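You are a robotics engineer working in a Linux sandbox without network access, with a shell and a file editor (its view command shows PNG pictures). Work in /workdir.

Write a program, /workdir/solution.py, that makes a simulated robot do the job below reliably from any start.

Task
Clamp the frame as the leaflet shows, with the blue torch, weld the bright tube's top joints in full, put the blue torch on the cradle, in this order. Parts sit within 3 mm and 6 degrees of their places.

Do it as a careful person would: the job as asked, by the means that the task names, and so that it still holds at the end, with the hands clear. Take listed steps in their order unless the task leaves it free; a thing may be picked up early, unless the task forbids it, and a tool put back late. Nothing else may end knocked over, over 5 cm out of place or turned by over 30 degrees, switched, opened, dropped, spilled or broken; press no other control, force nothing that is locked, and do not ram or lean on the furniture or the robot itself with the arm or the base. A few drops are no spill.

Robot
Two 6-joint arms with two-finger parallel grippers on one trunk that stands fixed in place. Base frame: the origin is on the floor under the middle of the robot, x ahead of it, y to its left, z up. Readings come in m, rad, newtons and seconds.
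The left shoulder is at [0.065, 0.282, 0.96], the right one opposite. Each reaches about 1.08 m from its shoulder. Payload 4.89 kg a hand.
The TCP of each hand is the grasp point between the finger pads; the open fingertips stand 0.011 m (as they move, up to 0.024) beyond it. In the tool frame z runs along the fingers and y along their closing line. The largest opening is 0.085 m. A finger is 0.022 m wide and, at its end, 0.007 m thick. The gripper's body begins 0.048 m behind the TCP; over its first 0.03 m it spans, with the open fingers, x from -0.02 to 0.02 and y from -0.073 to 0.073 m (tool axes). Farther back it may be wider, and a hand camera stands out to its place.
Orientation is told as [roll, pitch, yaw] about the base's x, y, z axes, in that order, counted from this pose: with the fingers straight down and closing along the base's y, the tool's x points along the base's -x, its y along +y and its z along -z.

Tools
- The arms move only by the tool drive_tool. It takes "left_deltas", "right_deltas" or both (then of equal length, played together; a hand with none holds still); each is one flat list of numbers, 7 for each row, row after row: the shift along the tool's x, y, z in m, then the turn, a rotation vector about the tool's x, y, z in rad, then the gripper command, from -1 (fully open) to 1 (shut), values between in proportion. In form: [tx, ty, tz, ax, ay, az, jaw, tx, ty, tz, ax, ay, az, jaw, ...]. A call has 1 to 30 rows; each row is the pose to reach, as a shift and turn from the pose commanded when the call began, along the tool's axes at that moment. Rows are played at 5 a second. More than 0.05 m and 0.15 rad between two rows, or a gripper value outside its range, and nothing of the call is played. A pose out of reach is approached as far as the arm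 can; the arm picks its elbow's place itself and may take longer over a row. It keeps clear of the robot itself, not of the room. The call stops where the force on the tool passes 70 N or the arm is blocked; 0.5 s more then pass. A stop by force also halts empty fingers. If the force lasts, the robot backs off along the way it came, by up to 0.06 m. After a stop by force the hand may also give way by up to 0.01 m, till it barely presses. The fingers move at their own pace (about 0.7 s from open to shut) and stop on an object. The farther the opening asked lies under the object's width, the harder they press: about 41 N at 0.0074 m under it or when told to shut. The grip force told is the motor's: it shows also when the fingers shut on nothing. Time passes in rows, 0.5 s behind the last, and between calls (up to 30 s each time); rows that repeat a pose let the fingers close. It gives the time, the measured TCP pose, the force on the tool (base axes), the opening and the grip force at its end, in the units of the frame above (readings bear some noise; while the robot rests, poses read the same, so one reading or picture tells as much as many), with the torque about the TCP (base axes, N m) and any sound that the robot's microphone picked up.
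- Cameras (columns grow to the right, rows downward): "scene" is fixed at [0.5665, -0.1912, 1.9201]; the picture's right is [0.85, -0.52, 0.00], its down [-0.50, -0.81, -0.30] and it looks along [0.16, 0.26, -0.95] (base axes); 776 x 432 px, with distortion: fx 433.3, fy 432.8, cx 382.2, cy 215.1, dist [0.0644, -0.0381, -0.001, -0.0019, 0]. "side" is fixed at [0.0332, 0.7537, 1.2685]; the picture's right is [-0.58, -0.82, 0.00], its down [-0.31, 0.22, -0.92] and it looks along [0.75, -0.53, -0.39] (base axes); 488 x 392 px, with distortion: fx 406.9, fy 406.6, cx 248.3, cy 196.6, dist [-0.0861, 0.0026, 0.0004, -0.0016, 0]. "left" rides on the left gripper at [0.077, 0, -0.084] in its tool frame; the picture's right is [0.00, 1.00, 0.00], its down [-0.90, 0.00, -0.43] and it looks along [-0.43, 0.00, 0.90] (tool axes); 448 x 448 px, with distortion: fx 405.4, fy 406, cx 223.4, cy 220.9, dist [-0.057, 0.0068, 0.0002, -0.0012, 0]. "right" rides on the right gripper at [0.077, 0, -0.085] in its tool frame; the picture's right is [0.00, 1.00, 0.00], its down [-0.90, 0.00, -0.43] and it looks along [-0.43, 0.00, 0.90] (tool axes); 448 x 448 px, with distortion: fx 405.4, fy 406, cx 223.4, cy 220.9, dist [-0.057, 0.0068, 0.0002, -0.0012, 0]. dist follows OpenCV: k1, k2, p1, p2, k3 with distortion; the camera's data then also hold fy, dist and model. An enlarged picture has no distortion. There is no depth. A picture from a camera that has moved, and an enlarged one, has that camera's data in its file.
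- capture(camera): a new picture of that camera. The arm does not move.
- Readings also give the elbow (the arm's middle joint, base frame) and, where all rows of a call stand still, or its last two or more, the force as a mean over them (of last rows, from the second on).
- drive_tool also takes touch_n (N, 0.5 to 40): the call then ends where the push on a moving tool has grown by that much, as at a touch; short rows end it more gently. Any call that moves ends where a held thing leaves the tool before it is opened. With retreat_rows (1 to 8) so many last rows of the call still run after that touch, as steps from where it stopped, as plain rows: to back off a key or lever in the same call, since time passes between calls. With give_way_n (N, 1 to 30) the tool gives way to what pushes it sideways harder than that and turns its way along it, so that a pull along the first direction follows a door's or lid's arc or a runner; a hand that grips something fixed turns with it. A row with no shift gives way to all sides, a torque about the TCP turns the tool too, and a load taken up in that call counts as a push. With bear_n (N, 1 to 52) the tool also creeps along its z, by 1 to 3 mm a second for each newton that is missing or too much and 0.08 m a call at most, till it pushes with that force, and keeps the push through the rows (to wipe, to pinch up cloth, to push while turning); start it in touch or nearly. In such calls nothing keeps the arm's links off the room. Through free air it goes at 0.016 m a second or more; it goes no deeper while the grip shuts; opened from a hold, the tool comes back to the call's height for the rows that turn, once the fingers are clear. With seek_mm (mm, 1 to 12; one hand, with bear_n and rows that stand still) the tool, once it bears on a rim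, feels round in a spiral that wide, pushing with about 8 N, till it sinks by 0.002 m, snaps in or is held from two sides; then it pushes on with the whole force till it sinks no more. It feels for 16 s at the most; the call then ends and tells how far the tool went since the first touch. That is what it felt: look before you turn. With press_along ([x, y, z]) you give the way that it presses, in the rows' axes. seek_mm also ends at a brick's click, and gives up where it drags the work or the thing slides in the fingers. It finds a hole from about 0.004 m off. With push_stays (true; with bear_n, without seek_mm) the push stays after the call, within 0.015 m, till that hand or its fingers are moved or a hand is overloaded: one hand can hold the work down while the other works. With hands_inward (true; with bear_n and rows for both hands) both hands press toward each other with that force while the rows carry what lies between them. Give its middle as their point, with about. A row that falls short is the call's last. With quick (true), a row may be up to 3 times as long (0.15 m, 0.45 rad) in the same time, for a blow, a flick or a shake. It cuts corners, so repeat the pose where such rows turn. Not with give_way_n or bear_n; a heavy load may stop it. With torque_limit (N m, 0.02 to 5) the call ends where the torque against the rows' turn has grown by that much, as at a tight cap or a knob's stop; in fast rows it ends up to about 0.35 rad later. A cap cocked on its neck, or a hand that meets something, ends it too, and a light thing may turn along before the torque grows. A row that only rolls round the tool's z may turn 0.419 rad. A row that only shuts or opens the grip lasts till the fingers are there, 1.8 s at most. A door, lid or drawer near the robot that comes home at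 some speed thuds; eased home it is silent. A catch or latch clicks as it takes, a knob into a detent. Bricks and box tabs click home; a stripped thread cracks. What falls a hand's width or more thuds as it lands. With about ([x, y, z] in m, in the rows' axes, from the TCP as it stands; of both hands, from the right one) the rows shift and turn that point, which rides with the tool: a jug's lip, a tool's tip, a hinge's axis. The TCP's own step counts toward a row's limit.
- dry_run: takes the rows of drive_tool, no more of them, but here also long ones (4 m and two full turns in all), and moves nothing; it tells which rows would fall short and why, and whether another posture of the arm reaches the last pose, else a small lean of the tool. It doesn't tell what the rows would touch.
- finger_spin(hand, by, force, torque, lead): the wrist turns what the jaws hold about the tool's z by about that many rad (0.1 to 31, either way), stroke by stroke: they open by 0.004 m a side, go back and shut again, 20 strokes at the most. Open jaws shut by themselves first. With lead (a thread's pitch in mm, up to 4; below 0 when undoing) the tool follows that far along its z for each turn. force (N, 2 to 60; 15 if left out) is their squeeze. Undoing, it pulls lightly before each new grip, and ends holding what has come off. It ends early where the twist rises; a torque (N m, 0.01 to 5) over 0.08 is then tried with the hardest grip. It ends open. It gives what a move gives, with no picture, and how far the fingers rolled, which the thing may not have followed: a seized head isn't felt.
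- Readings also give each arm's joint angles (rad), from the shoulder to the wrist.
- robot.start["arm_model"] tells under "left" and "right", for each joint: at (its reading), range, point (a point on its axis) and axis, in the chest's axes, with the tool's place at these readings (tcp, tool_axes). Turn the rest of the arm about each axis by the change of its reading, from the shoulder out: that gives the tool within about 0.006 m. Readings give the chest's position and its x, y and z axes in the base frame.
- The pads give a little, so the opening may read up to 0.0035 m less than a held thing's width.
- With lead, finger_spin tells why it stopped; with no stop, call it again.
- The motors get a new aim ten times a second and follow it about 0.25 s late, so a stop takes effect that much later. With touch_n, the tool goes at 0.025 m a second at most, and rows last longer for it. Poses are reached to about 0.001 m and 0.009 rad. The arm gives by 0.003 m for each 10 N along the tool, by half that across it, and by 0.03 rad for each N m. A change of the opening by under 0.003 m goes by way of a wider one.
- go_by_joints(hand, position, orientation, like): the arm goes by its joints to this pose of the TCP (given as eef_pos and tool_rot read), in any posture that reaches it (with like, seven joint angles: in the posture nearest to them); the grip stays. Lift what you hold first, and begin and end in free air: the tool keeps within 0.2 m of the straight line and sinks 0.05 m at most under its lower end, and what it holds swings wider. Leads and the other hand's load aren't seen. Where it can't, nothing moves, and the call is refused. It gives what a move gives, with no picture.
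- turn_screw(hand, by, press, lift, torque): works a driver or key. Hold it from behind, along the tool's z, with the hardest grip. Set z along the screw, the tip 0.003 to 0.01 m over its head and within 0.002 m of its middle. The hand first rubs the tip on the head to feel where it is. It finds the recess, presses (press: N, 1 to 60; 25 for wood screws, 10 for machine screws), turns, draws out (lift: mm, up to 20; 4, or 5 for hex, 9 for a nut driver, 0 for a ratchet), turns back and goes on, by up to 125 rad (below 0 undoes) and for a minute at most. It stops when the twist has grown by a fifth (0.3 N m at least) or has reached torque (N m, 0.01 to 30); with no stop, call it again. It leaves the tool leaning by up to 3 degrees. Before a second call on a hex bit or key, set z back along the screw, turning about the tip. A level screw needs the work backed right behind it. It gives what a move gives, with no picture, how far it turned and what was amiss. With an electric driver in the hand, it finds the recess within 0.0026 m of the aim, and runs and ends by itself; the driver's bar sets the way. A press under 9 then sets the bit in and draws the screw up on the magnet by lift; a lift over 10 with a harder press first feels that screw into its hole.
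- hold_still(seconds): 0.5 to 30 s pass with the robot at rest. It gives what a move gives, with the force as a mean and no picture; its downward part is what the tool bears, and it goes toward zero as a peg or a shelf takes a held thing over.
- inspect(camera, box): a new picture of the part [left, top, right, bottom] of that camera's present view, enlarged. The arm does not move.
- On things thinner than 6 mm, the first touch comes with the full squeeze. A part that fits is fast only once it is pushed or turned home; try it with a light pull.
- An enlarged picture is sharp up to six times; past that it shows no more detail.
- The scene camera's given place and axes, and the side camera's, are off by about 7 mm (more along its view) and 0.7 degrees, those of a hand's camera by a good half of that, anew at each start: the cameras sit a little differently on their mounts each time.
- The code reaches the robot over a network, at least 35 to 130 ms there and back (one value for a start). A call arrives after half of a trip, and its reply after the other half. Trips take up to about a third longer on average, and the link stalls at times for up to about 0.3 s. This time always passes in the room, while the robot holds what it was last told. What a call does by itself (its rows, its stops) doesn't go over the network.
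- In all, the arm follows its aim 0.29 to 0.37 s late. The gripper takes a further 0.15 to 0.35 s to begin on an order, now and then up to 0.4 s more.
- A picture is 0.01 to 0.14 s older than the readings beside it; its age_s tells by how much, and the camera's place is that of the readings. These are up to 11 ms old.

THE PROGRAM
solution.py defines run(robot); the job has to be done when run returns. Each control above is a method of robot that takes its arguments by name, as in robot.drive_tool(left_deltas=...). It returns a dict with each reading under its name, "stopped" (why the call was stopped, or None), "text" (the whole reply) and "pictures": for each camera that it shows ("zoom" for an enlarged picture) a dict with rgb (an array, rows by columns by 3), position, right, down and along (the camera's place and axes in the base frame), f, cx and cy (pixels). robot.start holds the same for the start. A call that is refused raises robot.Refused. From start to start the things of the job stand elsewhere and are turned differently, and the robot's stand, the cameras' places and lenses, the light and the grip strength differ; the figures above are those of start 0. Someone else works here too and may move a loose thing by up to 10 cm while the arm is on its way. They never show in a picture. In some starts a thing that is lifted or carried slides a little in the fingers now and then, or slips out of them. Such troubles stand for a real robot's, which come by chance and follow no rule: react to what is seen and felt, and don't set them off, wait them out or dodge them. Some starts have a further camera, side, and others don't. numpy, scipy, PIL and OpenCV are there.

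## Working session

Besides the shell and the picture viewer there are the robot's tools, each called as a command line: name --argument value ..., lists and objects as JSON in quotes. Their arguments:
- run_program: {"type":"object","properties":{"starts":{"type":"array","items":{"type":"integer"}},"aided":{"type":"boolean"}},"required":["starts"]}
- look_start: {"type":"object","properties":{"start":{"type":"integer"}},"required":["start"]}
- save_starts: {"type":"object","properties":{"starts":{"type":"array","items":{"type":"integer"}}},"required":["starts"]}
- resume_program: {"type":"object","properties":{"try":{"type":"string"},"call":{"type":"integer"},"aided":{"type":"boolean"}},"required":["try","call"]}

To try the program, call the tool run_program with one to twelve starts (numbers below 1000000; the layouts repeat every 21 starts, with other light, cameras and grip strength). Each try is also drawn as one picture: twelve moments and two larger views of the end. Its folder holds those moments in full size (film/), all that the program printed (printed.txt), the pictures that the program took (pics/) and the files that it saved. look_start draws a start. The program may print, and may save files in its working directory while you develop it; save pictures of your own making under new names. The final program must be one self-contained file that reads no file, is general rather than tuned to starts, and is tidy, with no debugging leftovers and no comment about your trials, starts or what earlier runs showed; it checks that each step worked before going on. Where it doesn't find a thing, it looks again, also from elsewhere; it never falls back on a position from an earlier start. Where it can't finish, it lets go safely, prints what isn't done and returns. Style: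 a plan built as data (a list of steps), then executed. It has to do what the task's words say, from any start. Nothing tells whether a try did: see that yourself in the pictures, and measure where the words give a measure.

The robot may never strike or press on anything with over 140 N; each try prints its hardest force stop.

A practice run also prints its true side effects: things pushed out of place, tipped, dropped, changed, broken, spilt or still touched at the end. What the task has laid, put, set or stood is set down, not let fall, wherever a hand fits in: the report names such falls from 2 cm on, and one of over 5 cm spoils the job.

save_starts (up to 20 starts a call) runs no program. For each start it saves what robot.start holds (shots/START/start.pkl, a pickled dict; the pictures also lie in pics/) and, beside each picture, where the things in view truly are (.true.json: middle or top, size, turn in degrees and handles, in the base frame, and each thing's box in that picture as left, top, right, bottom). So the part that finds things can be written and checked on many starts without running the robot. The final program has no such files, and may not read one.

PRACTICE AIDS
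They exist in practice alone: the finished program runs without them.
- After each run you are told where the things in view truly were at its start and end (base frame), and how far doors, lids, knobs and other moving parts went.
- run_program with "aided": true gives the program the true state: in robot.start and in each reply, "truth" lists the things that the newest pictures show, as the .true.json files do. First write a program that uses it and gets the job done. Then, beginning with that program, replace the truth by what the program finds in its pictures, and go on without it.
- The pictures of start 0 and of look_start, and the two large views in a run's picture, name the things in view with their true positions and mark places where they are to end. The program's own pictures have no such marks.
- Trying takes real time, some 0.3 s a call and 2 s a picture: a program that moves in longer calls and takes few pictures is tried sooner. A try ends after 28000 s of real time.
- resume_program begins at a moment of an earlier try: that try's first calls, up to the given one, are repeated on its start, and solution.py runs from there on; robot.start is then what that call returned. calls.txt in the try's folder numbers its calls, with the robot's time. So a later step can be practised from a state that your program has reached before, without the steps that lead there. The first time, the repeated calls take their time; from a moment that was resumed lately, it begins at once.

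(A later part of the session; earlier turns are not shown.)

```bash
cd /workdir && cat src/p8_fit.py src/p8a_clamp.py src/p99_plan.py
```

```text
# ------------------------------------------------------------------------------- loading the fixture

IN_THE_PADS = (4, 0.5, 4, 0.7, 6, 0.7)      # the slack of a held part, in the tool's axes


class Fitter(Surveyor):
    """Takes the loose parts and seats them."""

    def seat(self, kind, place):
        """Bring a part to its place, by way of the table where no one grasp does it."""
        cell, goal = self.cell, self.cell.bench @ place
        for _ in range(5):
            if any(np.allclose(part.pose, goal) for part in cell.fitted):
                return
            self.survey()
            parts = sorted((part for part in cell.loose if part.kind is kind), key=lambda part: cell.effort(part, goal))
            if not parts:
                raise Setback(f"no loose {kind.name} is in sight")
            for part in parts:
                self.examine(part)
                if self.accept(part, goal):
                    return
                transfer = cell.next_transfer(part, part.pose, goal)
                if transfer:
                    break
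            else:
                self.push_free(parts, goal)
                continue
            trace("  transfer", transfer.hand, "final" if transfer.final else "stage", round(transfer.cost, 1), transfer.width, transfer.opening, untwist(transfer.grasp))
            self.pick(part, transfer)
            part = self.put(transfer.hand, transfer.target, transfer.final)
            if transfer.final and self.check(part, goal):
                return
        raise Setback(f"the {kind.name} does not get to its place")

    def check_frame(self, seats):
        """Look at the fitted bars once more, and seat again any that has been pushed from its place."""
        self.park(*HANDS)
        for part in [part for part in self.cell.fitted if part.kind is not NEST]:
            if self.has_moved(part, self.view("scene", part.corners(), 25)):
                self.cell.fitted.remove(part)
                self.cell.loose.append(Part(part.kind, part.pose, 2.0))
        for kind, place in seats:
            self.seat(kind, place)

    def accept(self, part, goal):
        """Count a part as fitted if it sits in its place."""
        if not any(np.all(np.less(apart(part.pose @ symmetry, goal), (2.2, 4))) for symmetry in part.kind.symmetries):
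            return False
        self.cell.loose.remove(part)
        self.cell.fitted.append(Part(part.kind, goal))
        return True

    def check(self, part, goal):
        views = [self.view(hand, part.corners(), 20) for hand in HANDS if norm(self.arms.aims[hand][:3, 3] - part.centre) < 450]
        found = fit(views, part.kind.shape, goal, self.blockers(part), (1.5, 1.5, 1.5, 0.2, 1, 1), goal)
        trace("  check", round(found.support, 2), round(found.length), untwist(inv(part.pose) @ found.pose))
        part.pose = found.pose
        return found.support > 0.45 and self.accept(part, goal)

    def push_free(self, parts, goal):
        for part in parts:
            shove = self.cell.shove(part, goal)
            if shove:
                hand, way_in, end = shove
                self.approach(hand, 0, way_in, part)
                self.cell.loose.remove(part)
                blocked = self.arms.glide(hand, [end], 5, touch_n=20)
                self.arms.glide(hand, [shift(*6 * unit(way_in[-1][:3, 3] - end[:3, 3])) @ self.arms.aims[hand]])
                self.cell.loose.append(Part(part.kind, shift(*(end - way_in[-1])[:3, 3]) @ part.pose, 3.0))
                if blocked:
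                    raise Setback(f"the {part.kind.name} does not slide")
                return
        raise Setback(f"no hand can take a {parts[0].kind.name}")

    def approach(self, hand, opening, way_in, part=None):
        """Go in gently; where it is for a loose part, after a last look that this is still there."""
        self.park(OTHER[hand])
        self.arms.grip(hand, opening)
        self.travel(hand, way_in[0])
        if part and self.has_moved(part, self.view(hand, part.corners(), 15)):
            self.cell.loose.remove(part)
            raise Setback(f"the {part.kind.name} has moved")
        if self.arms.glide(hand, way_in[1:], 5, touch_n=8):
            self.arms.glide(hand, way_in[:1], 8)
            raise Setback("the hand met something on its way in")

    def pick(self, part, transfer):
        hand, arms = transfer.hand, self.arms
        way_in, way_out = self.cell.pick_ways(part, transfer)
        self.approach(hand, transfer.opening, [*way_in, transfer.source @ transfer.grasp], part)
        arms.grip(hand, 0)
        trace("  grip", arms.opening(hand), arms.force(hand), arms.readings[hand + "_wrist_torque"], untwist(inv(transfer.source @ transfer.grasp) @ arms.tool(hand)))
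        self.cell.loose.remove(part)
        if not -3.5 < arms.opening(hand) - transfer.width < 2:
            arms.grip(hand, transfer.opening)
            arms.glide(hand, way_in[::-1])
            raise Setback(f"the fingers did not close well on the {part.kind.name}")
        self.loads[hand] = Part(part.kind, inv(transfer.grasp))
        if arms.glide(hand, way_out[:1], 4, touch_n=25):
            raise Setback(f"the {part.kind.name} does not come up")
        arms.glide(hand, way_out[1:])

    def measure_load(self, hand, helped):
        """See how a part sits in the fingers, with the other hand's camera too if it is to be helped."""
        load = self.loads[hand]
        for _ in range(2):
            held = Part(load.kind, self.arms.tool(hand) @ load.pose)
            views = [self.view(hand, held.corners(), 15)]
            if helped and self.vantage(OTHER[hand], held.corners(), load.kind.ranges, views):
                views.append(self.view(OTHER[hand], held.corners(), 35))
            tool = self.arms.tool(hand)
            found = max((method(views, load.kind.shape, held.pose, self.blockers(), IN_THE_PADS, tool) for method in (fit, search)),
                        key=lambda found: found.support)
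            trace("  load", len(views), round(found.support, 2), round(found.length), untwist(inv(tool) @ found.pose @ inv(load.pose)), found.spread)
            if found.support > 0.5:
                load.pose = inv(tool) @ found.pose
                return
        raise Setback(f"the {load.kind.name} is not seen in the fingers")

    def hover(self, hand, target):
        """Hold the load over a target; tells whether that can be done as it sits in the fingers."""
        tool = target @ inv(self.loads[hand].pose)
        way = self.cell.place_way(hand, tool, self.riding(hand), self.obstacles(hand), 0.0)
        if way is None:
            return False
        if np.any(np.greater(apart(self.arms.aims[hand], way[-1]), (14, 12))):
            if not self.try_travel(hand, way[0]):
                return False
            way = way[1:]
        if way:
            self.arms.glide(hand, way[-1:] if len(way) > 2 else way)
        return True

    def put(self, hand, target, precisely):
        """Set the load down at the target and let go of it."""
        arms, load = self.arms, self.loads[hand]
        for _ in range(3):
            if not self.hover(hand, target):
                break
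            self.measure_load(hand, precisely)
            if not self.hover(hand, target):
                break
            tool = target @ inv(load.pose)
            if self.lower(hand, tool, load.kind.entry) < (1.5 if precisely else 5):
                return self.release(hand)
            arms.glide(hand, [shift(z=HOVER) @ tool])
        raise Setback(f"the {load.kind.name} cannot be put in its place as it is held")

    def lower(self, hand, tool, entry):
        """Go down till the load bears, and tell how far short of the tool pose that is."""
        arms = self.arms
        arms.glide(hand, [shift(z=entry) @ tool], 6)
        trace("  above", untwist(arms.tool(hand) @ inv(tool))[3:], arms.tool(hand)[:3, 3] - tool[:3, 3], arms.force(hand))
        touched = arms.glide(hand, [shift(z=-6) @ tool], 3, touch_n=9)
        trace("  lowered", touched, untwist(arms.tool(hand) @ inv(tool))[3:], arms.tool(hand)[:3, 3] - tool[:3, 3], arms.force(hand), arms.readings[hand + "_wrist_torque"])
        if not touched:
            arms.glide(hand, [arms.tool(hand)])
        return arms.tool(hand)[2, 3] - tool[2, 3]

    def release(self, hand):
        arms, load = self.arms, self.loads[hand]
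        part = Part(load.kind, arms.tool(hand) @ load.pose, 0.5)
        self.loads[hand] = None
        self.cell.loose.append(part)
        arms.grip(hand, arms.opening(hand) + RELEASE_PLAY)
        arms.glide(hand, [shift(z=HOVER) @ arms.aims[hand]], 8)
        return part

    def put_aside(self, hand):
        """Set the load down at a free place that suits the way it is held."""
        cell, load = self.cell, self.loads[hand]
        self.park(OTHER[hand])
        for rest in load.kind.rests:
            places, room = cell.resting_places(load, rest)
            places = np.concatenate([places @ symmetry for symmetry in load.kind.symmetries])
            tools = places @ inv(load.pose)
            costs = (cell.ease(hand, tools) - np.tile(room, len(load.kind.symmetries)) / 25
                     + norm(tools[:, :3, 3] - self.arms.aims[hand][:3, 3], axis=1) / 300
                     + np.abs(cell.posture(hand, tools).roll) / 200)
            for index in np.argsort(costs)[:60:5]:
                if np.isfinite(costs[index]) and self.hover(hand, places[index]):
                    self.lower(hand, shift(z=-8) @ tools[index], HOVER)
                    self.release(hand)
                    return
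        raise Setback(f"no place to put the {load.kind.name} down")

    def free_hands(self):
        """Forget a load that has slipped out, and put down one that an earlier attempt left in a hand; keep the torch."""
        for hand, load in self.loads.items():
            if load and self.arms.opening(hand) < 2:
                self.loads[hand] = None
            elif load and load.kind is not TORCH:
                self.put_aside(hand)


# ------------------------------------------------------------------------------------------- clamps

class Clamper(Fitter):
    """Shuts the toggle clamps."""

    def see_lever(self, side):
        """Measure how far a lever leans by the middle of its red handle, from overhead or else from close by."""
        cell, leans = self.cell, np.arange(LEVER_SHUT - 8, LEVER_OPEN + 8, 0.5)
        swing = np.array([apply(cell.bench @ lever_pose(side, lean), LEVER_HANDLE) for lean in leans])
        self.park(*HANDS)
        for camera in ("scene", *HANDS):
            if camera == "scene" or self.vantage(camera, swing[::10], (300, 360)):
                view = self.view(camera, swing, 45)
                scale = view.pixel_size(swing.mean(0))
                for pixels in patches(view.image, RED)[:3]:
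                    misses = norm(view.project(swing) - pixels.mean(0), axis=1) * scale
                    trace("   lever", side, camera, len(pixels) * scale ** 2, misses.min(), leans[misses.argmin()])
                    if len(pixels) * scale ** 2 > 120 and misses.min() < 7:
                        cell.levers[side] = leans[misses.argmin()]
                        return cell.levers[side]
        raise Setback("the lever is not in sight")

    def clamp(self, side):
        """Take a lever by its handle and swing it over till it is seen to stay upright."""
        cell, arms = self.cell, self.arms
        for _ in range(3):
            lean = self.see_lever(side)
            if lean < LEVER_SHUT + 4:
                cell.levers[side] = LEVER_SHUT
                return
            way = cell.lever_way(side)
            if way is None:
                raise Setback("no hand can swing the lever")
            hand, grasp, way_in = way
            self.approach(hand, LEVER_OPENING, way_in)
            arms.grip(hand, 0)
            trace("  lever grip", hand, untwist(grasp), arms.opening(hand), arms.force(hand))
            try:
                swing = [cell.bench @ lever_pose(side, passing) @ grasp for passing in np.linspace(lean, LEVER_SHUT - 2.5, 28)]
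                arms.drive({hand: swing[1:] + swing[-1:] * 2}, touch_n=40)
                trace("  swung", arms.force(hand), arms.clicks)
            finally:
                cell.levers[side] = -untwist(inv(cell.bench @ lever_pose(side, 0)) @ arms.tool(hand) @ inv(grasp))[3]
                arms.grip(hand, LEVER_OPENING)
        raise Setback("the clamp does not stay shut")


# -------------------------------------------------------------------------------------------- plan

LOADING = [
    ("seat the far left nest", Fitter.seat, NEST, shift(75, 75)),
    ("seat the far right nest", Fitter.seat, NEST, shift(75, -75)),
    ("seat the near left nest", Fitter.seat, NEST, shift(-75, 75) @ turn("z", 180)),
    ("seat the near right nest", Fitter.seat, NEST, shift(-75, -75) @ turn("z", 180)),
    ("lay the right beam in its nests", Fitter.seat, BEAM, shift(0, -75, 18.5)),
    ("lay the left beam in its nests", Fitter.seat, BEAM, shift(0, 75, 18.5)),
    ("lay the bright tube in its saddles", Fitter.seat, TUBE, shift(TUBE_X, 0, 18.5) @ turn("z", 90)),
]
PLAN = [
    ("find the fixture", Surveyor.find_fixture),
    *LOADING,
    ("check the frame", Fitter.check_frame, [step[2:] for step in LOADING]),
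    ("shut the right clamp", Clamper.clamp, -1),
    ("shut the left clamp", Clamper.clamp, 1),
    ("take the torch", Welder.take_torch),
    ("weld the left joint", Welder.weld, 1),
    ("weld the right joint", Welder.weld, -1),
    ("lay the torch on its cradle", Welder.put_torch_back),
]
ATTEMPTS = 6


def carry_out(job, title, action, *arguments):
    """Try a step till it works; tells whether it did."""
    for _ in range(ATTEMPTS):
        try:
            job.free_hands()
            action(job, *arguments)
            return True
        except (Setback, job.arms.robot.Refused) as setback:
            print(f"{title}: {setback}")
    return False


def run(robot):
    job = Welder(robot)
    for number, step in enumerate(PLAN):
        if not carry_out(job, *step):
            carry_out(job, "let go", Welder.let_go)
            print("Not done: " + "; ".join(title for title, *_ in PLAN[number:]))
            return
```

```bash
cd /workdir && cat src/p8b_weld.py dev/main.py dev/log.py
```

```text
# ------------------------------------------------------------------------------------------ welding

TRAVEL_STEP, RUN_ON = 1.2, 1.7      # the nozzle's way in a row of 0.2 s, and how far the arc goes past a bare stretch
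CLEAR, TOUCHING, PRESSED = 25.0, -3.0, -15.0        # heights of the fingertips' aim over the trigger
CLICK_DELAY = 0.4       # in rows, from the fingertips' touch to the click
GIVE = 5.3      # by how much the torch yields to a finger that clicks it


class Welder(Clamper):
    """Works the torch: one hand holds it and the other clicks its trigger."""

    def __init__(self, robot):
        super().__init__(robot)
        self.begun = set()      # the joints on which an arc has been struck

    def holder(self):
        return next((hand for hand in HANDS if self.loads[hand]), None)

    def burning(self):
        return self.arms.clicks % 2 == 1

    def loose_torch(self):
        self.survey()
        torch = next((part for part in self.cell.loose if part.kind is TORCH), None)
        if torch is None:
            raise Setback("the torch is not in sight")
        self.examine(torch)
        return torch

    def take_torch(self):
        """Lift the torch off its cradle; from here on each click switches it."""
        if not self.holder():
            torch = self.loose_torch()
            self.arms.clicks = 0
            if apart(torch.pose, self.cell.cradle)[0] < 6:
                self.cell.cradle = torch.pose
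            self.lift_torch(torch)

    def lift_torch(self, torch):
        transfer = self.cell.torch_transfer(torch)
        if transfer is None:
            raise Setback("no hand can take the torch")
        trace("  torch transfer", transfer.hand, transfer.cost, untwist(transfer.grasp), untwist(inv(transfer.lying) @ transfer.source))
        self.pick(torch, transfer)

    def held_torch(self):
        """The hand that holds the torch, switched off; a torch that lies loose is taken up first."""
        if not self.holder():
            self.lift_torch(self.loose_torch())
        hand = self.holder()
        if self.burning():
            self.switch_off(hand, self.take_aim(hand, -1)[1])
        return hand

    def weld(self, side):
        """Weld a joint, and then whatever stretch of it the pictures show to be bare."""
        hand = self.held_torch()
        for _ in range(4):
            bare, brown = self.see_joint(hand, side) if side in self.begun else ([(-JOINT_HALF, JOINT_HALF)], False)
            if brown and not bare:
                print("Not done: a sound weld; part of this bead is dull brown, which no further pass mends")
            if not bare:
                return
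            self.lay_bead(hand, side, bare[0][0] - RUN_ON, bare[0][1] + RUN_ON)
        raise Setback("the joint is not covered")

    def take_aim(self, hand, side):
        """Hold the torch over a joint, measure its nozzle and bring the other hand over the trigger.

        Tells the nozzle's stance, the pressing hand's pose on the torch and how the torch looks from its own hand.
        """
        cell, other, load = self.cell, OTHER[hand], self.loads[hand]
        for measured in (False, True):
            _, stance, press = cell.weld_way(hand, load.pose, side)
            if stance is None:
                self.hang_up(hand)
                raise Setback("the joint is out of reach as the torch is held")
            self.park(other)
            torch = cell.torch_over(side, stance, -JOINT_HALF, AIMING_HEIGHT)
            self.travel(hand, torch @ inv(load.pose))
            if not measured:
                look = self.measure_nozzle(hand)
        self.arms.grip(other, 0)
        self.travel(other, torch @ shift(z=CLEAR) @ press)
        return stance, press, look

    def measure_nozzle(self, hand):
        other, load = OTHER[hand], self.loads[hand]
        look = self.view(hand)
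        self.measure_load(hand, True)
        tool = self.arms.tool(hand)
        nozzle = apply(tool @ load.pose, NOZZLE_CORNERS)
        views = [self.view(other, nozzle, 12)]
        if self.vantage(other, nozzle, (190, 240, 300), views):
            views.append(self.view(other, nozzle, 12))
        found = fit([look, *views], TORCH.shape, tool @ load.pose, self.blockers(), (1.5, 0.7, 1.5, 0.5, 0.7, 0.5), tool, (2, 1.5, 1, 0.8))
        trace("  nozzle", len(views), round(found.support, 2), untwist(inv(tool @ load.pose @ NOZZLE) @ found.pose @ NOZZLE))
        if found.support < 0.5:
            raise Setback("the nozzle is not seen clearly")
        load.pose = inv(tool) @ found.pose
        return look

    def has_slid(self, hand, look):
        """Whether the trigger has moved in the picture of the hand that holds the torch."""
        view = self.view(hand)
        around = view.cover(self.arms.tool(hand) @ self.loads[hand].pose @ grown(TORCH.boxes[1:2], 5)) > 0
        around &= view.cover(grown(self.limb(OTHER[hand])[:6], 3)) == 0
        before, now = ((tint(blur(one.image, 1.0), RED) > VIVID) & around for one in (look, view))
        moved = ndimage.binary_erosion(before ^ now, iterations=2).sum()
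        trace("  slid", moved, (before ^ now).sum(), before.sum(), now.sum())
        return moved > 40

    def both_rows(self, hand, press, torches, fingers):
        """Rows for the two hands from the torch's poses and the fingertips' heights over its trigger."""
        torches = [torch @ shift(z=GIVE * (finger <= PRESSED)) for torch, finger in zip(torches, fingers)]
        return {hand: [torch @ inv(self.loads[hand].pose) for torch in torches],
                OTHER[hand]: [torch @ shift(z=finger) @ press for torch, finger in zip(torches, fingers)]}

    def lay_bead(self, hand, side, start, end):
        """Click the torch on, travel from start to end along a joint, click it off and lift it, all in one call."""
        cell, arms = self.cell, self.arms
        stance, press, look = self.take_aim(hand, side)
        count = max(round((end - start) / TRAVEL_STEP), 5)
        places = (start + end) / 2 + (np.arange(count + 7) - count / 2 - CLICK_DELAY) * TRAVEL_STEP
        heights = STANDOFF + np.r_[np.zeros(count + 4), 8, 20, AIMING_HEIGHT - STANDOFF]
        torches = [cell.torch_over(side, stance, *place) for place in zip(places, heights)]
        click = [TOUCHING, PRESSED, PRESSED, TOUCHING]
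        descent = straight(cell.torch_over(side, stance, -JOINT_HALF, AIMING_HEIGHT), torches[0], 6)
        arms.drive(self.both_rows(hand, press, descent + torches[:1] * 2, [CLEAR] * (len(descent) + 2)))
        if self.has_slid(hand, look):
            arms.drive(self.both_rows(hand, press, descent[::-1], [CLEAR] * len(descent)))
            raise Setback("the torch has slid in the fingers")
        arms.drive(self.both_rows(hand, press, torches[:1] * 6, np.linspace(CLEAR, TOUCHING, 6)))
        trace("  start", apply(inv(cell.bench @ joint_frame(side)) @ arms.tool(hand) @ self.loads[hand].pose, NOZZLE[:3, 3]), places[0], untwist(stance), arms.force(OTHER[hand]))
        self.begun.add(side)
        arms.drive(self.both_rows(hand, press, torches[1:], (click + [2] * (count - 4) + click + [4, 14, CLEAR])[1:]))
        trace("  passed", arms.clicks, self.has_slid(hand, look))
        self.switch_off(hand, press)

    def switch_off(self, hand, press):
        for depth in (PRESSED, PRESSED - 4, PRESSED - 8):
            if self.burning():
                torch = self.arms.aims[hand] @ self.loads[hand].pose
                self.arms.drive(self.both_rows(hand, press, [torch] * 7, [10, TOUCHING, depth, depth, TOUCHING, 10, CLEAR]))
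        if self.burning():
            raise Setback("the torch does not click off")

    def see_joint(self, hand, side):
        """Draw the torch back, and judge the bead on a joint through the other hand's camera."""
        other, joint = OTHER[hand], self.cell.bench @ joint_frame(side)
        self.park(other)
        back = -unit((self.arms.aims[hand] @ self.loads[hand].pose)[:3, 0] * (1, 1, 0))
        any(self.try_travel(hand, shift(*80 * back + rise * UP) @ self.arms.aims[hand]) for rise in (20, 60, 100))
        points, views = apply(joint, list(itertools.product((-14, 14), (-5, 5), (0.5,)))), []
        while len(views) < 3 and self.vantage(other, points, (200, 250, 300), views):
            views.append(self.view(other, points, 14))
            if views[-1].shows(points, self.limb(hand)).all():
                trace("  bead", side, judge_bead(views[-1], joint), views[-1].number)
                return judge_bead(views[-1], joint)
        raise Setback("no camera gets to see the joint")

    def hang_up(self, hand):
        """Lay the torch on its cradle and let go of it."""
        cell, load = self.cell, self.loads[hand]
        self.park(OTHER[hand])
        for target, _ in cell.stances(load, cell.cradle, False) + sorted(cell.stances(load, cell.cradle, True), key=lambda option: option[1]):
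            if self.hover(hand, target):
                return self.put(hand, target, True)
        raise Setback("the cradle is out of reach as the torch is held")

    def put_torch_back(self):
        for _ in range(3):
            if self.holder() or self.burning():
                self.hang_up(self.held_torch())
            torch = self.loose_torch()
            trace("  torch on cradle", untwist(inv(self.cell.cradle) @ torch.pose))
            if np.all(np.less(apart(torch.pose, self.cell.cradle), (4, 6))):
                self.park(*HANDS)
                return
            self.lift_torch(torch)
        raise Setback("the torch does not get to its place")

    def let_go(self):
        if self.holder():
            self.hang_up(self.held_torch())
        self.park(*HANDS)


import base64, copy
STATES = {}
KINDS = {k.name: k for k in STOCK}
def snapshot(job):
    c = job.cell; P = lambda p: p and (p.kind.name, p.pose, p.doubt)
    return dict(shoulders=c.shoulders, bench=c.bench, leaflet=c.leaflet, levers=dict(c.levers), cradle=c.cradle, loose=[P(p) for p in c.loose], fitted=[P(p) for p in c.fitted],
                loads={h: P(p) for h, p in job.loads.items()}, aims=dict(job.arms.aims), sags=dict(job.arms.sags), clicks=job.arms.clicks, asked=dict(job.arms.asked), mounts=dict(job.cameras.mounts),
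                lenses={n: dict(f=l["f"], cx=l["cx"], cy=l["cy"], rgb=np.zeros(np.shape(l["rgb"])[:2] + (0,))) for n, l in job.cameras.lenses.items()},
                readings={k: v for k, v in job.arms.readings.items() if k not in ("pictures", "truth")}, extra={k: copy.deepcopy(v) for k, v in vars(job).items() if k not in ("arms", "cameras", "cell", "loads")})
def restore(cls, robot, S):
    job = cls.__new__(cls); P = lambda p: p and Part(KINDS[p[0]], p[1], p[2])
    job.arms = a = Arms.__new__(Arms); a.robot, a.readings, a.aims, a.asked = robot, S["readings"], S["aims"], S["asked"]
    a.clicks = S.get("clicks", 0); job.begun = set(); a.sags = S.get("sags") or {h: np.eye(4) for h in HANDS}
    job.cameras = k = Cameras.__new__(Cameras); k.robot, k.arms, k.lenses, k.mounts = robot, a, S["lenses"], S["mounts"]
    job.cell = c = Cell(S["shoulders"]); c.bench, c.leaflet, c.levers, c.cradle = (S[n] for n in ("bench", "leaflet", "levers", "cradle"))
    c.loose, c.fitted = [P(p) for p in S["loose"]], [P(p) for p in S["fitted"]]; job.loads = {h: P(p) for h, p in S["loads"].items()}
    if "torch" in S: c.cradle = c.bench @ shift(80, -370, 59) @ turn("z", 90); c.loose.append(Part(TORCH, c.cradle, 1.0))
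    vars(job).update(S["extra"]); return job
def mark(job, n, tag):
    STATES[n] = dict(snapshot(job), calls=job.arms.robot.calls); TAG[0] = tag; trace("==", n, tag, "call", job.arms.robot.calls, "view", len(LOG), job.arms.robot.t)
JOB = [c for c in list(globals().values()) if isinstance(c, type) and issubclass(c, Mover)][-1]
def run(robot):
    spy = Spy(robot); t0 = time.time(); first = 0
    if "RESUMES" in globals():
        first, S = pickle.loads(base64.b64decode(min(RESUMES, key=lambda r: abs(r[0] - robot.start["t"]))[1])); job = restore(JOB, spy, S); spy.calls = S.get("calls", 0)
    else: job = JOB(spy)
    try:
        if "experiment" in globals(): experiment(job)
        else:
          for number, step in list(enumerate(PLAN))[first:globals().get("LAST_STEP")]:
            STATES[number] = dict(snapshot(job), calls=spy.calls); TAG[0] = step[0]
            trace("== %d %s   call %d view %d t %.0f real %.0f" % (number, step[0], spy.calls, len(LOG), spy.t, time.time() - t0))
            if not carry_out(job, *step): print("NOT DONE"); break
          else: STATES[number + 1] = dict(snapshot(job), calls=spy.calls); print("== end   call %d t %.0f real %.0f" % (spy.calls, spy.t, time.time() - t0))
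    except Exception:
        trace(traceback.format_exc()); builtins.print(traceback.format_exc()[-300:])
    save_log(); pickle.dump(STATES, open("states.pkl", "wb"))


import pickle, time, traceback
np.set_printoptions(precision=2, suppress=True, linewidth=200)
import builtins
TRACE = []
def trace(*a): a and TRACE.append(" ".join(str(round(x, 2) if isinstance(x, float) else x) for x in a))
def print(*a): trace(*a); builtins.print(*a)
OFF_AIM = 1.8
LOG = []; TAG = [""]; TRUTH = {}
class Spy:
    "records truth and the time"
    def __init__(s, robot): s.r = robot; s.start = robot.start; s.Refused = robot.Refused; s.truth = robot.start.get("truth"); s.t = 0; s.calls = 0
    def __getattr__(s, name):
        def call(**kw):
            r = getattr(s.r, name)(**kw); s.calls += 1
            if r.get("truth"): s.truth = r["truth"]
            if "t" in r: s.t = r["t"]
            odd = [x for x in r["text"].split("\n") if not x.startswith(("left_", "right_", "t:", "chest")) and "joints allow" not in x and x.strip()]
            if name != "inspect" and odd and not (len(odd) == 1 and "as much as was asked" in odd[0]): trace("   [%s t=%s]" % (name, s.t), " | ".join(odd)[:400])
            return r
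        return call
_view = Mover.view
def view(self, camera, points=None, margin=0.0):
    v = _view(self, camera, points, margin)
    LOG.append(dict(tag=TAG[0], camera=camera, rgb=cv2.imencode(".png", v.image.astype(np.uint8))[1], f=v.focal, cx=v.centre[0] + .5, cy=v.centre[1] + .5, pose=v.pose, body=v.body,
                    truth=self.arms.robot.truth, tools={h: self.arms.tool(h) for h in HANDS}, openings={h: self.arms.opening(h) for h in HANDS}, bench=self.cell.bench, t=self.arms.robot.t,
                    loose=[(p.kind.name, p.pose, p.doubt) for p in self.cell.loose], fitted=[(p.kind.name, p.pose, p.doubt) for p in self.cell.fitted],
                    loads={h: p and (p.kind.name, p.pose) for h, p in self.loads.items()}, points=points, levers=dict(self.cell.levers)))
    v.number = len(LOG) - 1
    return v
Mover.view = view
def save_log(): open("trace.txt", "w").write("\n".join(TRACE) + "\n"); pickle.dump(LOG, open("log.pkl", "wb"))
def true_pose(t):
    T = shift(*np.array(t["centre"]) * 1000)
    if t["name"] == "yellow nest": return T @ turn("z", t["yaw"] - 90) @ shift(-2.95, 0, -4.5), NEST
    return T @ shift(z=0.5) @ turn("z", t["yaw"]), BEAM if t["name"] == "dark beam" else TUBE
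```

```bash
cd /workdir && cat src/p4_vision.py
```

```text
# ------------------------------------------------------------------------------------------ vision

VIVID = 0.36        # the tint from which a colour counts


def blur(image, sigma):
    return cv2.GaussianBlur(image, (0, 0), sigma)


def lookup(image, pixels):
    """The image's values between its pixels."""
    values = [ndimage.map_coordinates(layer, (pixels[..., 1], pixels[..., 0]), order=1, mode="nearest")
              for layer in np.atleast_3d(image).transpose(2, 0, 1)]
    return values[0] if image.ndim == 2 else np.stack(values, axis=-1)


def tint(colours, hue):
    return (colours * hue).sum(-1) / ((colours * np.abs(hue)).sum(-1) + 20)


class View:
    """An undistorted picture with its camera's pose and the robot's own boxes at that moment."""

    def __init__(self, picture, pose, body):
        self.image = np.asarray(picture["rgb"], np.float32)
        self.focal, self.centre = picture["f"], np.array([picture["cx"], picture["cy"]]) - 0.5
        self.size = np.array(self.image.shape[1::-1])
        self.pose, self.body = pose, body[~inside(pose[None, :3, 3], body)[:, 0]]

    @property
    def eye(self):
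        return self.pose[:3, 3]

    def project(self, points):
        local = (points - self.eye) @ self.pose[:3, :3]
        return self.focal * local[..., :2] / np.maximum(local[..., 2:], 1) + self.centre

    def on_level(self, pixels, height):
        """Where the pixels' rays meet a level plane."""
        rays = np.insert((pixels - self.centre) / self.focal, 2, 1, axis=-1) @ self.pose[:3, :3].T
        return self.eye + rays * (height - self.eye[2]) / rays[..., 2:]

    def pixel_size(self, point):
        return (point - self.eye) @ self.pose[:3, 2] / self.focal

    def shows(self, points, blockers=()):
        pixels = self.project(points)
        boxes = np.array([*self.body, *blockers])
        return ((pixels > 2) & (pixels < self.size - 3)).all(-1) & ~hidden(self.eye, points, boxes)

    def cover(self, boxes):
        """The pixels that boxes take up."""
        mask = np.zeros(self.image.shape[:2], np.uint8)
        for corners in (apply(one, CORNERS) for one in boxes):
            if ((corners - self.eye) @ self.pose[:3, 2]).min() > 5:
                cv2.fillConvexPoly(mask, cv2.convexHull(self.project(corners).round().astype(np.int32)), 1)
        return mask


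class Chart:
    """Views laid flat on a level rectangle, given by a pose and the x and y ranges in it."""

    def __init__(self, views, pose, xs, ys, pitch):
        self.pose, self.pitch = pose @ shift(xs[0], ys[0]), pitch
        cells = np.meshgrid(np.arange((xs[1] - xs[0]) / pitch), np.arange((ys[1] - ys[0]) / pitch))
        points = self.point(np.stack(cells, axis=-1))
        self.image = np.zeros(points.shape, np.float32)
        self.sources = np.full(points.shape[:2], -1)
        self.maps = [(view, view.project(points).astype(np.float32)) for view in views]
        for number, (view, pixels) in enumerate(self.maps):
            fine = pitch / view.pixel_size(points.mean((0, 1)))
            image = blur(view.image, 0.4 * fine) if fine > 1.2 else view.image
            shown = cv2.remap(1 - view.cover(view.body), pixels, None, cv2.INTER_NEAREST) > 0
            shown &= ((pixels >= 1) & (pixels <= view.size - 2)).all(-1)
            self.image[shown] = cv2.remap(image, pixels, None, cv2.INTER_CUBIC)[shown].clip(0, 255)
            self.sources[shown] = number
        self.valid = self.sources >= 0

    def point(self, cells):
        return apply(self.pose, np.insert(np.asarray(cells, float) * self.pitch, 2, 0, axis=-1))

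    def free(self, boxes):
        """The cells that show something other than these boxes."""
        return np.any([(cv2.remap(view.cover(boxes), pixels, None, cv2.INTER_NEAREST) == 0) & (self.sources == number)
                       for number, (view, pixels) in enumerate(self.maps)], axis=0)


# The fixture plate is found, and the cameras are calibrated, by the plate's sixteen holes.

def dark_spots(view, level, span):
    """Points on a level where the view shows round dark spots of the holes' size."""
    pitch = max(0.7 * view.pixel_size(level[:3, 3]), 0.5)
    chart = Chart([view], level, (-span, span), (-span, span), pitch)
    grey = chart.image.mean(2)
    width = int(20 / pitch) | 1
    ground = cv2.morphologyEx(grey, cv2.MORPH_CLOSE, cv2.getStructuringElement(cv2.MORPH_ELLIPSE, (width, width)))
    dark = np.clip((0.85 - grey / (ground + 1)) / 0.3, 0, 1) * (ground > np.median(grey[chart.valid]) * 0.7)
    labels, _ = ndimage.label(dark > 0.3)
    spots = []
    for index, window in enumerate(ndimage.find_objects(labels), 1):
        rows, columns = np.nonzero(labels[window] == index)
        if not 45 < len(rows) * pitch ** 2 < 190 or not chart.valid[window].all():
            continue
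        cells = np.c_[columns + window[1].start, rows + window[0].start]
        weights = dark[cells[:, 1], cells[:, 0]]
        spread = np.linalg.eigvalsh(np.cov(cells.T, aweights=weights))
        if spread[0] > (0.75 - 0.15 * pitch) * spread[1]:
            spots.append(chart.point(np.average(cells, axis=0, weights=weights)))
    return np.array(spots).reshape(-1, 3)


def find_holes(view, level, span):
    """The numbers and pixels of the plate's holes in a view, and the bench pose that they suggest."""
    spots = dark_spots(view, level, span)
    seen, pattern = spots[:, 0] + 1j * spots[:, 1], HOLES[:, 0] + 1j * HOLES[:, 1]
    best = (0, None, None)
    for (one, other), (a, b) in itertools.product(itertools.permutations(seen, 2), ((0, 15), (3, 12), (5, 10), (6, 9))):
        scale = (other - one) / (pattern[b] - pattern[a])
        if 0.85 < abs(scale) < 1.15 and scale.real > 0:
            middle = (one + other) / 2
            misses = np.abs(middle + scale * pattern[:, None] - seen).min(1)
            best = max(best, (np.maximum(1 - misses / 6, 0).sum(), middle, scale), key=lambda option: option[0])
    if best[0] < 9.5:
        return None
    _, middle, scale = best
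    misses = np.abs(middle + scale * pattern[:, None] - seen)
    numbers = np.nonzero(misses.min(1) < 4)[0]
    centre = view.eye + (np.array([middle.real, middle.imag, level[2, 3]]) - view.eye) / abs(scale)
    return numbers, view.project(spots[misses.argmin(1)[numbers]]), shift(*centre) @ turn("z", np.angle(scale, deg=True))


def calibrate(sightings, bench):
    """The bench pose and each camera's correction from (camera, view, hole numbers, pixels)."""
    cameras = sorted({camera for camera, *_ in sightings})
    spreads = np.array([[8.0] * 3 + [0.7] * 3 if camera == "scene" else [4.0] * 3 + [0.4] * 3 for camera in cameras])

    def unpack(values):
        return (shift(*values[:3]) @ bench @ turn("z", values[3]),
                dict(zip(cameras, map(twist, values[4:].reshape(-1, 6)))))

    def misses(values):
        pose, corrections = unpack(values)
        errors = [values[4:] / spreads.ravel()]
        for camera, view, numbers, pixels in sightings:
            points = apply(view.pose @ inv(view.pose @ corrections[camera]) @ pose, HOLES[numbers])
            errors.append(((view.project(points) - pixels) * view.pixel_size(pose[:3, 3]) / 0.5).ravel())
        return np.concatenate(errors)

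    result = least_squares(misses, np.zeros(4 + spreads.size), loss="soft_l1", f_scale=2.0)
    return *unpack(result.x), 0.5 * np.sqrt(np.mean(result.fun[spreads.size:] ** 2))


# Shapes are fitted to the edges in the views.

def edge_runs(view, shape, pose, blockers):
    """A shape's edge runs that a view shows: their numbers, outward ways and whether they are tinted outline."""
    numbers, outward, outline = shape.visible(apply(inv(pose), view.eye))
    middles = apply(pose, shape.runs[numbers].mean(1))
    shown = view.shows(middles + 2 * unit(view.eye - middles), blockers)
    return numbers[shown], outward[shown], outline[shown] & shape.hues[numbers[shown]].any(1)


def contrast(inner, outer, hues, tinted):
    """How well colours on two sides of an edge bear it out; 1 and more is a clear edge."""
    ratio = np.abs(np.log((inner.sum(-1) + 30) / (outer.sum(-1) + 30))) / 0.1
    if not hues.any():
        return ratio
    drop = np.maximum(((inner - outer) * hues).sum(-1), 0) / (0.1 * (inner * np.abs(hues)).sum(-1) + 5)
    return np.where(tinted, drop, ratio * (tint(outer, hues) > 0.2))


def match_edges(view, shape, pose, blockers, reach):
    """For each shown edge run: its middle, outward way, the offset to the picture's edge, its strength and length."""
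    numbers, outward, tinted = edge_runs(view, shape, pose, blockers)
    points, outward = apply(pose, shape.runs[numbers]), outward @ pose[:3, :3].T
    pitch = max(0.5 * view.pixel_size(pose[:3, 3]), reach / 16)
    count = int(reach / pitch) + 2
    steps = np.arange(-count - 3, count + 4) * pitch
    probes = points[:, :, None] + steps[:, None] * outward[:, None, None]
    profiles = ndimage.uniform_filter1d(lookup(view.image, view.project(probes)).mean(1), 3, axis=1)
    strength = contrast(profiles[:, :-4], profiles[:, 4:], shape.hues[numbers, None], tinted[:, None])
    slope = strength[:, 1:-1]
    peaks = (slope >= strength[:, :-2]) & (slope >= strength[:, 2:])
    best = (np.sqrt(slope) * peaks * np.exp(-0.5 * (steps[3:-3] / reach) ** 2)).argmax(1)
    before, top, after = (strength[np.arange(len(best)), best + k] for k in range(3))
    offsets = steps[3:-3][best] + pitch * np.clip(0.5 * (after - before) / (2 * top - before - after + 1e-6), -1, 1)
    return points.mean(1), outward, offsets, np.minimum(top, 1) * peaks.any(1), shape.lengths[numbers], tinted


@dataclass
class Fit:
    pose: np.ndarray
    support: float      # share of the shown edges that the pictures bear out, in the worst direction
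    length: float       # length of the shown edges
    spread: np.ndarray  # standard deviations along and about the axes of the prior


def fit(views, shape, pose, blockers, slack, axes=None, reaches=(4, 2.5, 1.5, 1, 0.8)):
    """Refine a pose. Slack gives the likely error of the first pose along and about the axes."""
    axes = np.eye(3) if axes is None else axes[:3, :3]
    moved = np.zeros(6)
    for reach in reaches:
        middles, outward, offsets, strengths, lengths, tinted = map(np.concatenate, zip(
            *(match_edges(view, shape, pose, blockers, reach) for view in views)))
        centre = apply(pose, shape.middle)
        levers = np.c_[outward @ axes, np.radians(cross(middles - centre, outward) @ axes)]
        noise = max(0.3, reach / 4, *(0.5 * view.pixel_size(centre) for view in views))
        trust = strengths * np.minimum(lengths, 6) / 6 * np.where(tinted | (reach < 2) | ~shape.hues.any(), 1, 0.1)
        step = np.zeros(6)
        for scale in (3, 2, 1, 1):
            weights = trust / (1 + ((offsets - levers @ step) / (scale * noise)) ** 2) / noise ** 2
            normal = levers.T * weights @ levers + np.diag(np.power(slack, -2.0))
            step = np.linalg.solve(normal, levers.T @ (weights * offsets) - moved / np.square(slack))
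        moved += step
        pose = shift(*centre) @ twist(np.r_[axes @ step[:3], axes @ step[3:]]) @ shift(*-centre) @ pose
    borne = strengths * np.exp(-0.5 * ((offsets - levers @ step) / (1.5 * noise)) ** 2)
    telling = lengths[:, None] * (outward @ pose[:3, :3]) ** 2
    shares = (borne @ telling + 15 * borne @ lengths / max(lengths.sum(), 1)) / (telling.sum(0) + 15)
    return Fit(pose, shares.min(), lengths.sum(), np.sqrt(np.diag(inv(normal))))


def rank_poses(views, shape, pose, options, blockers, width=1.5):
    """Poses near a pose, sorted by how well the views bear out the shape's edges there."""
    total = np.zeros(len(options))
    for view in views:
        numbers, outward, tinted = edge_runs(view, shape, pose, blockers)
        image = blur(view.image, max(0.5 * width / view.pixel_size(pose[:3, 3]), 0.6))
        inner, outer = (lookup(image, view.project(
            (shape.runs[numbers].mean(1) + side * width * outward) @ options[:, :3, :3].transpose(0, 2, 1) + options[:, None, :3, 3]))
            for side in (-1, 1))
        strength = contrast(inner, outer, shape.hues[numbers], tinted)
        weights = shape.lengths[numbers] * np.where(np.abs(shape.along[numbers, 0]) < 0.5, 2, 1) * (1 + 2 * tinted)
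        total += (strength / (strength + 2)) @ weights
    return options[np.argsort(-total)]


def search(views, shape, pose, blockers, slack, axes=None):
    """Fit a shape whose pose may be off by up to about twice the slack."""
    middle = shift(*apply(pose, shape.middle))
    middle[:3, :3] = np.eye(3) if axes is None else axes[:3, :3]
    steps = [1.5] * 3 + [np.degrees(1.5 / shape.radius)] * 3
    grids = [np.linspace(-2 * s, 2 * s, 2 * min(int(2 * s / step), 8) + 1) if s > step else [0] for s, step in zip(slack, steps)]
    options = middle @ twist(np.array(list(itertools.product(*grids)))) @ inv(middle) @ pose
    starts = [pose]
    for option in rank_poses(views, shape, pose, options, blockers)[:60]:
        if len(starts) < 4 and all(norm(apply(option, shape.corners) - apply(s, shape.corners), axis=1).max() > 3 for s in starts):
            starts.append(option)
    return max((fit(views, shape, start, blockers, slack, axes, (2.5, 1.5, 1, 0.8)) for start in starts),
               key=lambda found: found.support)


# Nests are found by their colour and outline.

def yellowest(chart, masked):
    """The middle of the chart's fullest yellow patch of a nest's size, and how much of it is yellow."""
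    yellow = (tint(chart.image, YELLOW) > VIVID) & (chart.image[..., 1] > 35) & chart.free(masked)
    _, share, _, cell = cv2.minMaxLoc(blur(yellow.astype(np.float32), 13 / chart.pitch))
    return chart.point(cell), share


class NestMap:
    """A view's surroundings of a point at one cell a mm: 1 where yellow, -1 where not, 0 where unknown."""
    HALF = 64

    def __init__(self, view, point, blockers, yellow):
        self.view, self.scale, self.middle = view, view.pixel_size(point), view.project(point)
        cells = np.stack(np.meshgrid(*[np.arange(-self.HALF, self.HALF + 1)] * 2), axis=-1)
        pixels = self.middle + cells / self.scale
        high = tint(lookup(blur(view.image, max(0.4 / self.scale, 0.3)), pixels), YELLOW)
        near = view.on_level(pixels, point[2] + 12).reshape(-1, 3)
        known = view.shows(near, grown(blockers, 1.0)).reshape(high.shape)
        self.values = (np.clip((high - VIVID) / 0.08, -1, 1) * known).astype(np.float32)
        self.values[(lookup(view.cover(yellow), pixels) > 0) & (self.values > 0)] = 0

    def outline(self, pose, half):
        def cells(points):
            return cv2.convexHull((((self.view.project(points) - self.middle) * self.scale + half) * 8).astype(np.int32))

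        mask = np.zeros((2 * half + 1,) * 2, np.float32)
        for piece in NEST.shape.pieces:
            cv2.fillConvexPoly(mask, cells(apply(pose, piece)), 1, shift=3)
        if pose[:3, 2] @ (self.view.eye - pose[:3, 3]) < 0:
            for pin in NEST_PINS:
                cv2.fillConvexPoly(mask, cells(apply(pose, pin)), -0.7, shift=3)
        return mask

    def best_place(self, pose):
        """The agreement at the outline's best place, and the pixel to which the map's middle moves for it."""
        _, value, _, cell = cv2.minMaxLoc(cv2.matchTemplate(self.values, self.outline(pose, 36), cv2.TM_CCORR))
        return value, self.middle + (np.array(cell) + 36 - self.HALF) / self.scale

    def agreement(self, pose):
        return (self.values * self.outline(pose, self.HALF)).sum()


def nearest_point(views, pixels, guess, slack):
    """The point that the views see at these pixels, drawn weakly toward a guess."""
    weights = np.diag(np.power(slack, -2.0))
    normal, pull = weights, weights @ guess
    for view, pixel in zip(views, pixels):
        way = unit(view.on_level(pixel, guess[2]) - view.eye)
        across = np.eye(3) - np.outer(way, way)
        normal, pull = normal + across, pull + across @ view.eye
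    return np.linalg.solve(normal, pull)


def find_nest(views, point, blockers, yellow, attitudes, slack):
    """The fit of a nest near a point, tried from some attitudes, and the share of its outline that is yellow."""
    maps = [NestMap(view, point, blockers, yellow) for view in views]
    options = []
    for attitude in attitudes:
        values, pixels = zip(*(one.best_place(shift(*point) @ attitude @ shift(*-NEST.shape.middle)) for one in maps))
        options.append((sum(values), attitude, pixels))
    fits = []
    for _, attitude, pixels in sorted(options, key=lambda option: -option[0])[:3 + len(options) // 50]:
        start = shift(*nearest_point(views, pixels, point, slack[:3])) @ attitude @ shift(*-NEST.shape.middle)
        fits.append(fit(views, NEST.shape, start, blockers, slack, reaches=(4, 3, 2.5, 2, 1.5, 1, 0.8)))

    def merit(found):
        return sum(one.agreement(found.pose) for one in maps) / (1500 * len(maps))

    best = max(fits, key=lambda found: merit(found) + found.support)
    return best, merit(best)


UPRIGHT = [turn("z", yaw) for yaw in range(0, 360, 15)]
ON_ITS_PINS = [yaw @ turn("x", roll) for yaw in UPRIGHT for roll in (0, 36, -36)]
ANY_WAY_UP = [yaw @ frame(np.zeros(3), up, (1, 0.01, 0.3)).T for yaw in UPRIGHT
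              for up in itertools.product((-1, 0, 1), repeat=3) if any(up)]


# Bars are found by their straight edges.

def bar_poses(chart, kind, masked, count):
    """The likeliest poses of a bar whose top face lies in the chart, with scores."""
    length, bright = kind.outer[0, 0] * 2 / chart.pitch, kind is TUBE
    half, end = int(round(12 / chart.pitch)), int(round(length / 2))
    valid = (cv2.erode(chart.valid.astype(np.uint8), np.ones((5, 5))) * chart.free(masked)).astype(np.float32)
    grey = np.log(chart.image.mean(2) + 10)
    grey -= blur(grey * valid, 50 / chart.pitch) / (blur(valid, 50 / chart.pitch) + 1e-6)
    size = int(np.hypot(*grey.shape))
    best, angles = np.zeros(grey.shape, np.float32), np.zeros(grey.shape)
    for angle in np.arange(0, 180, 2.5):
        warp = cv2.getRotationMatrix2D((grey.shape[1] / 2, grey.shape[0] / 2), angle, 1)
        warp[:, 2] += (size - np.array(grey.shape[::-1])) / 2
        level, seen = (cv2.warpAffine(layer, warp, (size, size)) for layer in (grey, valid))
        sides, ends = (np.abs(cv2.blur(cv2.Sobel(level, cv2.CV_32F, *way) * seen, window))
                       for way, window in (((0, 1), (end // 2, 1)), ((1, 0), (1, 2 * half - 2))))
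        sides = cv2.dilate(sides / (sides + 0.5), np.ones((2, 1)))
        ends = cv2.dilate(ends / (ends + 0.5), np.ones((1, 2)))
        sides = cv2.blur(sides, (3 * end // 2, 1))
        inner = cv2.blur(level * seen, (2 * end - 2, 2 * half - 4))
        one, other = np.roll(sides, half, 0), np.roll(sides, -half, 0)
        score = 0.6 * np.sqrt(np.maximum(one * other, 0)) + 0.2 * (np.roll(ends, end, 1) + np.roll(ends, -end, 1))
        score *= np.clip(0.6 + 3 * (inner - 0.15 if bright else 0.05 - inner), 0, 1)
        score = cv2.warpAffine(score, warp, grey.shape[::-1], flags=cv2.WARP_INVERSE_MAP | cv2.INTER_LINEAR)
        angles[score > best] = angle
        best = np.maximum(best, score)
    found = []
    for _ in range(count):
        _, score, _, cell = cv2.minMaxLoc(best)
        angle = angles[cell[::-1]]
        found.append((score, shift(*chart.point(cell) - chart.pose[:3, 3]) @ chart.pose @ turn("z", angle) @ shift(z=-12.5)))
        cv2.fillConvexPoly(best, cv2.boxPoints((cell, (1.6 * length, 3.6 * half), angle)).astype(np.int32), 0)
    return found


def find_propped_bar(views, kind, pose, blockers, eye):
    """The fit of a bar that looked from the eye as if it lay at a pose, but whose ends may be higher or lower."""
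    ends = apply(pose, np.outer((-1, 1), kind.outer[:3, 0]))
    rises = np.array(list(itertools.product(np.arange(-36, 73, 4.0), repeat=2)))[..., None]
    ends = ends + (eye - ends) * rises / (eye - ends)[:, 2:]
    ways = unit(ends[:, 1] - ends[:, 0])
    poses = frame(ends.mean(1), UP - ways[:, 2:] * ways, ways)[np.abs(ways[:, 2]) < 0.55]
    poses = np.concatenate([poses @ shift(along) for along in range(-20, 21, 5)])
    starts = [start for roll in (turn("x", angle) for angle in range(-30, 46, 15))
              for start in rank_poses(views, kind.shape, pose @ roll, poses @ roll, blockers, 2.0)[:3]]
    return max((fit(views, kind.shape, start, blockers, (4, 3, 3, 8, 2, 2), start) for start in starts),
               key=lambda found: found.support)


def patches(image, hue, least=VIVID):
    """The pixels of each patch of a hue that no other hue outdoes, the largest first."""
    tints = tint(blur(image, 0.7), hue)
    labels, _ = ndimage.label((tints > least) & (tints > tint(image, YELLOW) + 0.15))
    found = [np.argwhere(labels[window] == number)[:, ::-1] + (window[1].start, window[0].start)
             for number, window in enumerate(ndimage.find_objects(labels), 1)]
    return sorted(found, key=len, reverse=True)


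def long_axis(points):
    return np.linalg.eigh(np.cov(points.T))[1][:, -1]


def torch_from_above(chart, masked):
    """The pose of a torch whose handle, the largest blue patch, lies level in the chart; the trigger tells its front."""
    image = chart.image * chart.free(masked)[..., None]
    blue, red = ([chart.point(cells) for cells in patches(image, hue)] for hue in (BLUE, RED))
    if not blue or len(blue[0]) * chart.pitch ** 2 < 1500:
        return None
    handle, way = blue[0], long_axis(blue[0])
    middle = handle.mean(0) + way * np.percentile((handle - handle.mean(0)) @ way, (1, 99)).mean()
    trigger = min((points.mean(0) for points in red), key=lambda point: norm(point - middle), default=middle + way)
    return frame(middle, UP, way * np.sign((trigger - middle) @ way)) @ shift(*-HANDLE_MIDDLE)


def judge_bead(view, joint):
    """The ends of each stretch of a joint that no bead covers, and whether the bead is dull brown anywhere.

    A sound bead is a little warmer in colour than the steel, a spoilt one much warmer.
    """
    chart = Chart([view], joint, (-20, 20), (-12, 12), 0.25)
    warmth = tint(blur(chart.image, 1.5), COPPER)
    bead, brown = (ndimage.binary_opening(ndimage.binary_fill_holes(warmth > np.median(warmth) + more), np.ones((size, size)))
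                   for more, size in ((0.045, 7), (0.155, 13)))
    along = np.arange(bead.shape[1]) * chart.pitch - 20
    middle, across = len(bead) // 2, np.abs(along) < JOINT_HALF - 0.7
    bare = along[across & ~bead[middle]]
    stretches = [(run[0], run[-1]) for run in np.split(bare, 1 + np.nonzero(np.diff(bare) > 8)[0]) if len(run)]
    return stretches, brown[middle, across].any()


def leaflet_foot(chart):
    """The pose of the nearest long edge across the chart behind which it gets brighter, and how clear it is."""
    rise = cv2.Sobel(blur(np.log(chart.image.mean(2) + 10), 2 / chart.pitch), cv2.CV_32F, 1, 0) / (8 * chart.pitch)
    rise = np.clip(rise / 0.012, 0, 1) * cv2.erode(chart.valid.astype(np.uint8), np.ones((9, 9)))
    half, options = int(LEAFLET_WIDTH / 2 / chart.pitch), []
    for angle in range(-30, 31):
        end = half * np.array([-np.sin(np.radians(angle)), np.cos(np.radians(angle))])
        line = cv2.line(np.zeros((2 * half + 1,) * 2, np.float32), *np.int32([half - end, half + end]), 1)
        clear = cv2.filter2D(rise, -1, line / line.sum(), borderType=cv2.BORDER_CONSTANT)
        _, score, _, cell = cv2.minMaxLoc(clear - np.arange(clear.shape[1]) * chart.pitch / 700)
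        options.append((score, cell, angle, clear[cell[::-1]]))
    _, cell, angle, clear = max(options)
    return chart.pose @ shift(*np.multiply(cell, chart.pitch)) @ turn("z", angle), clear
```

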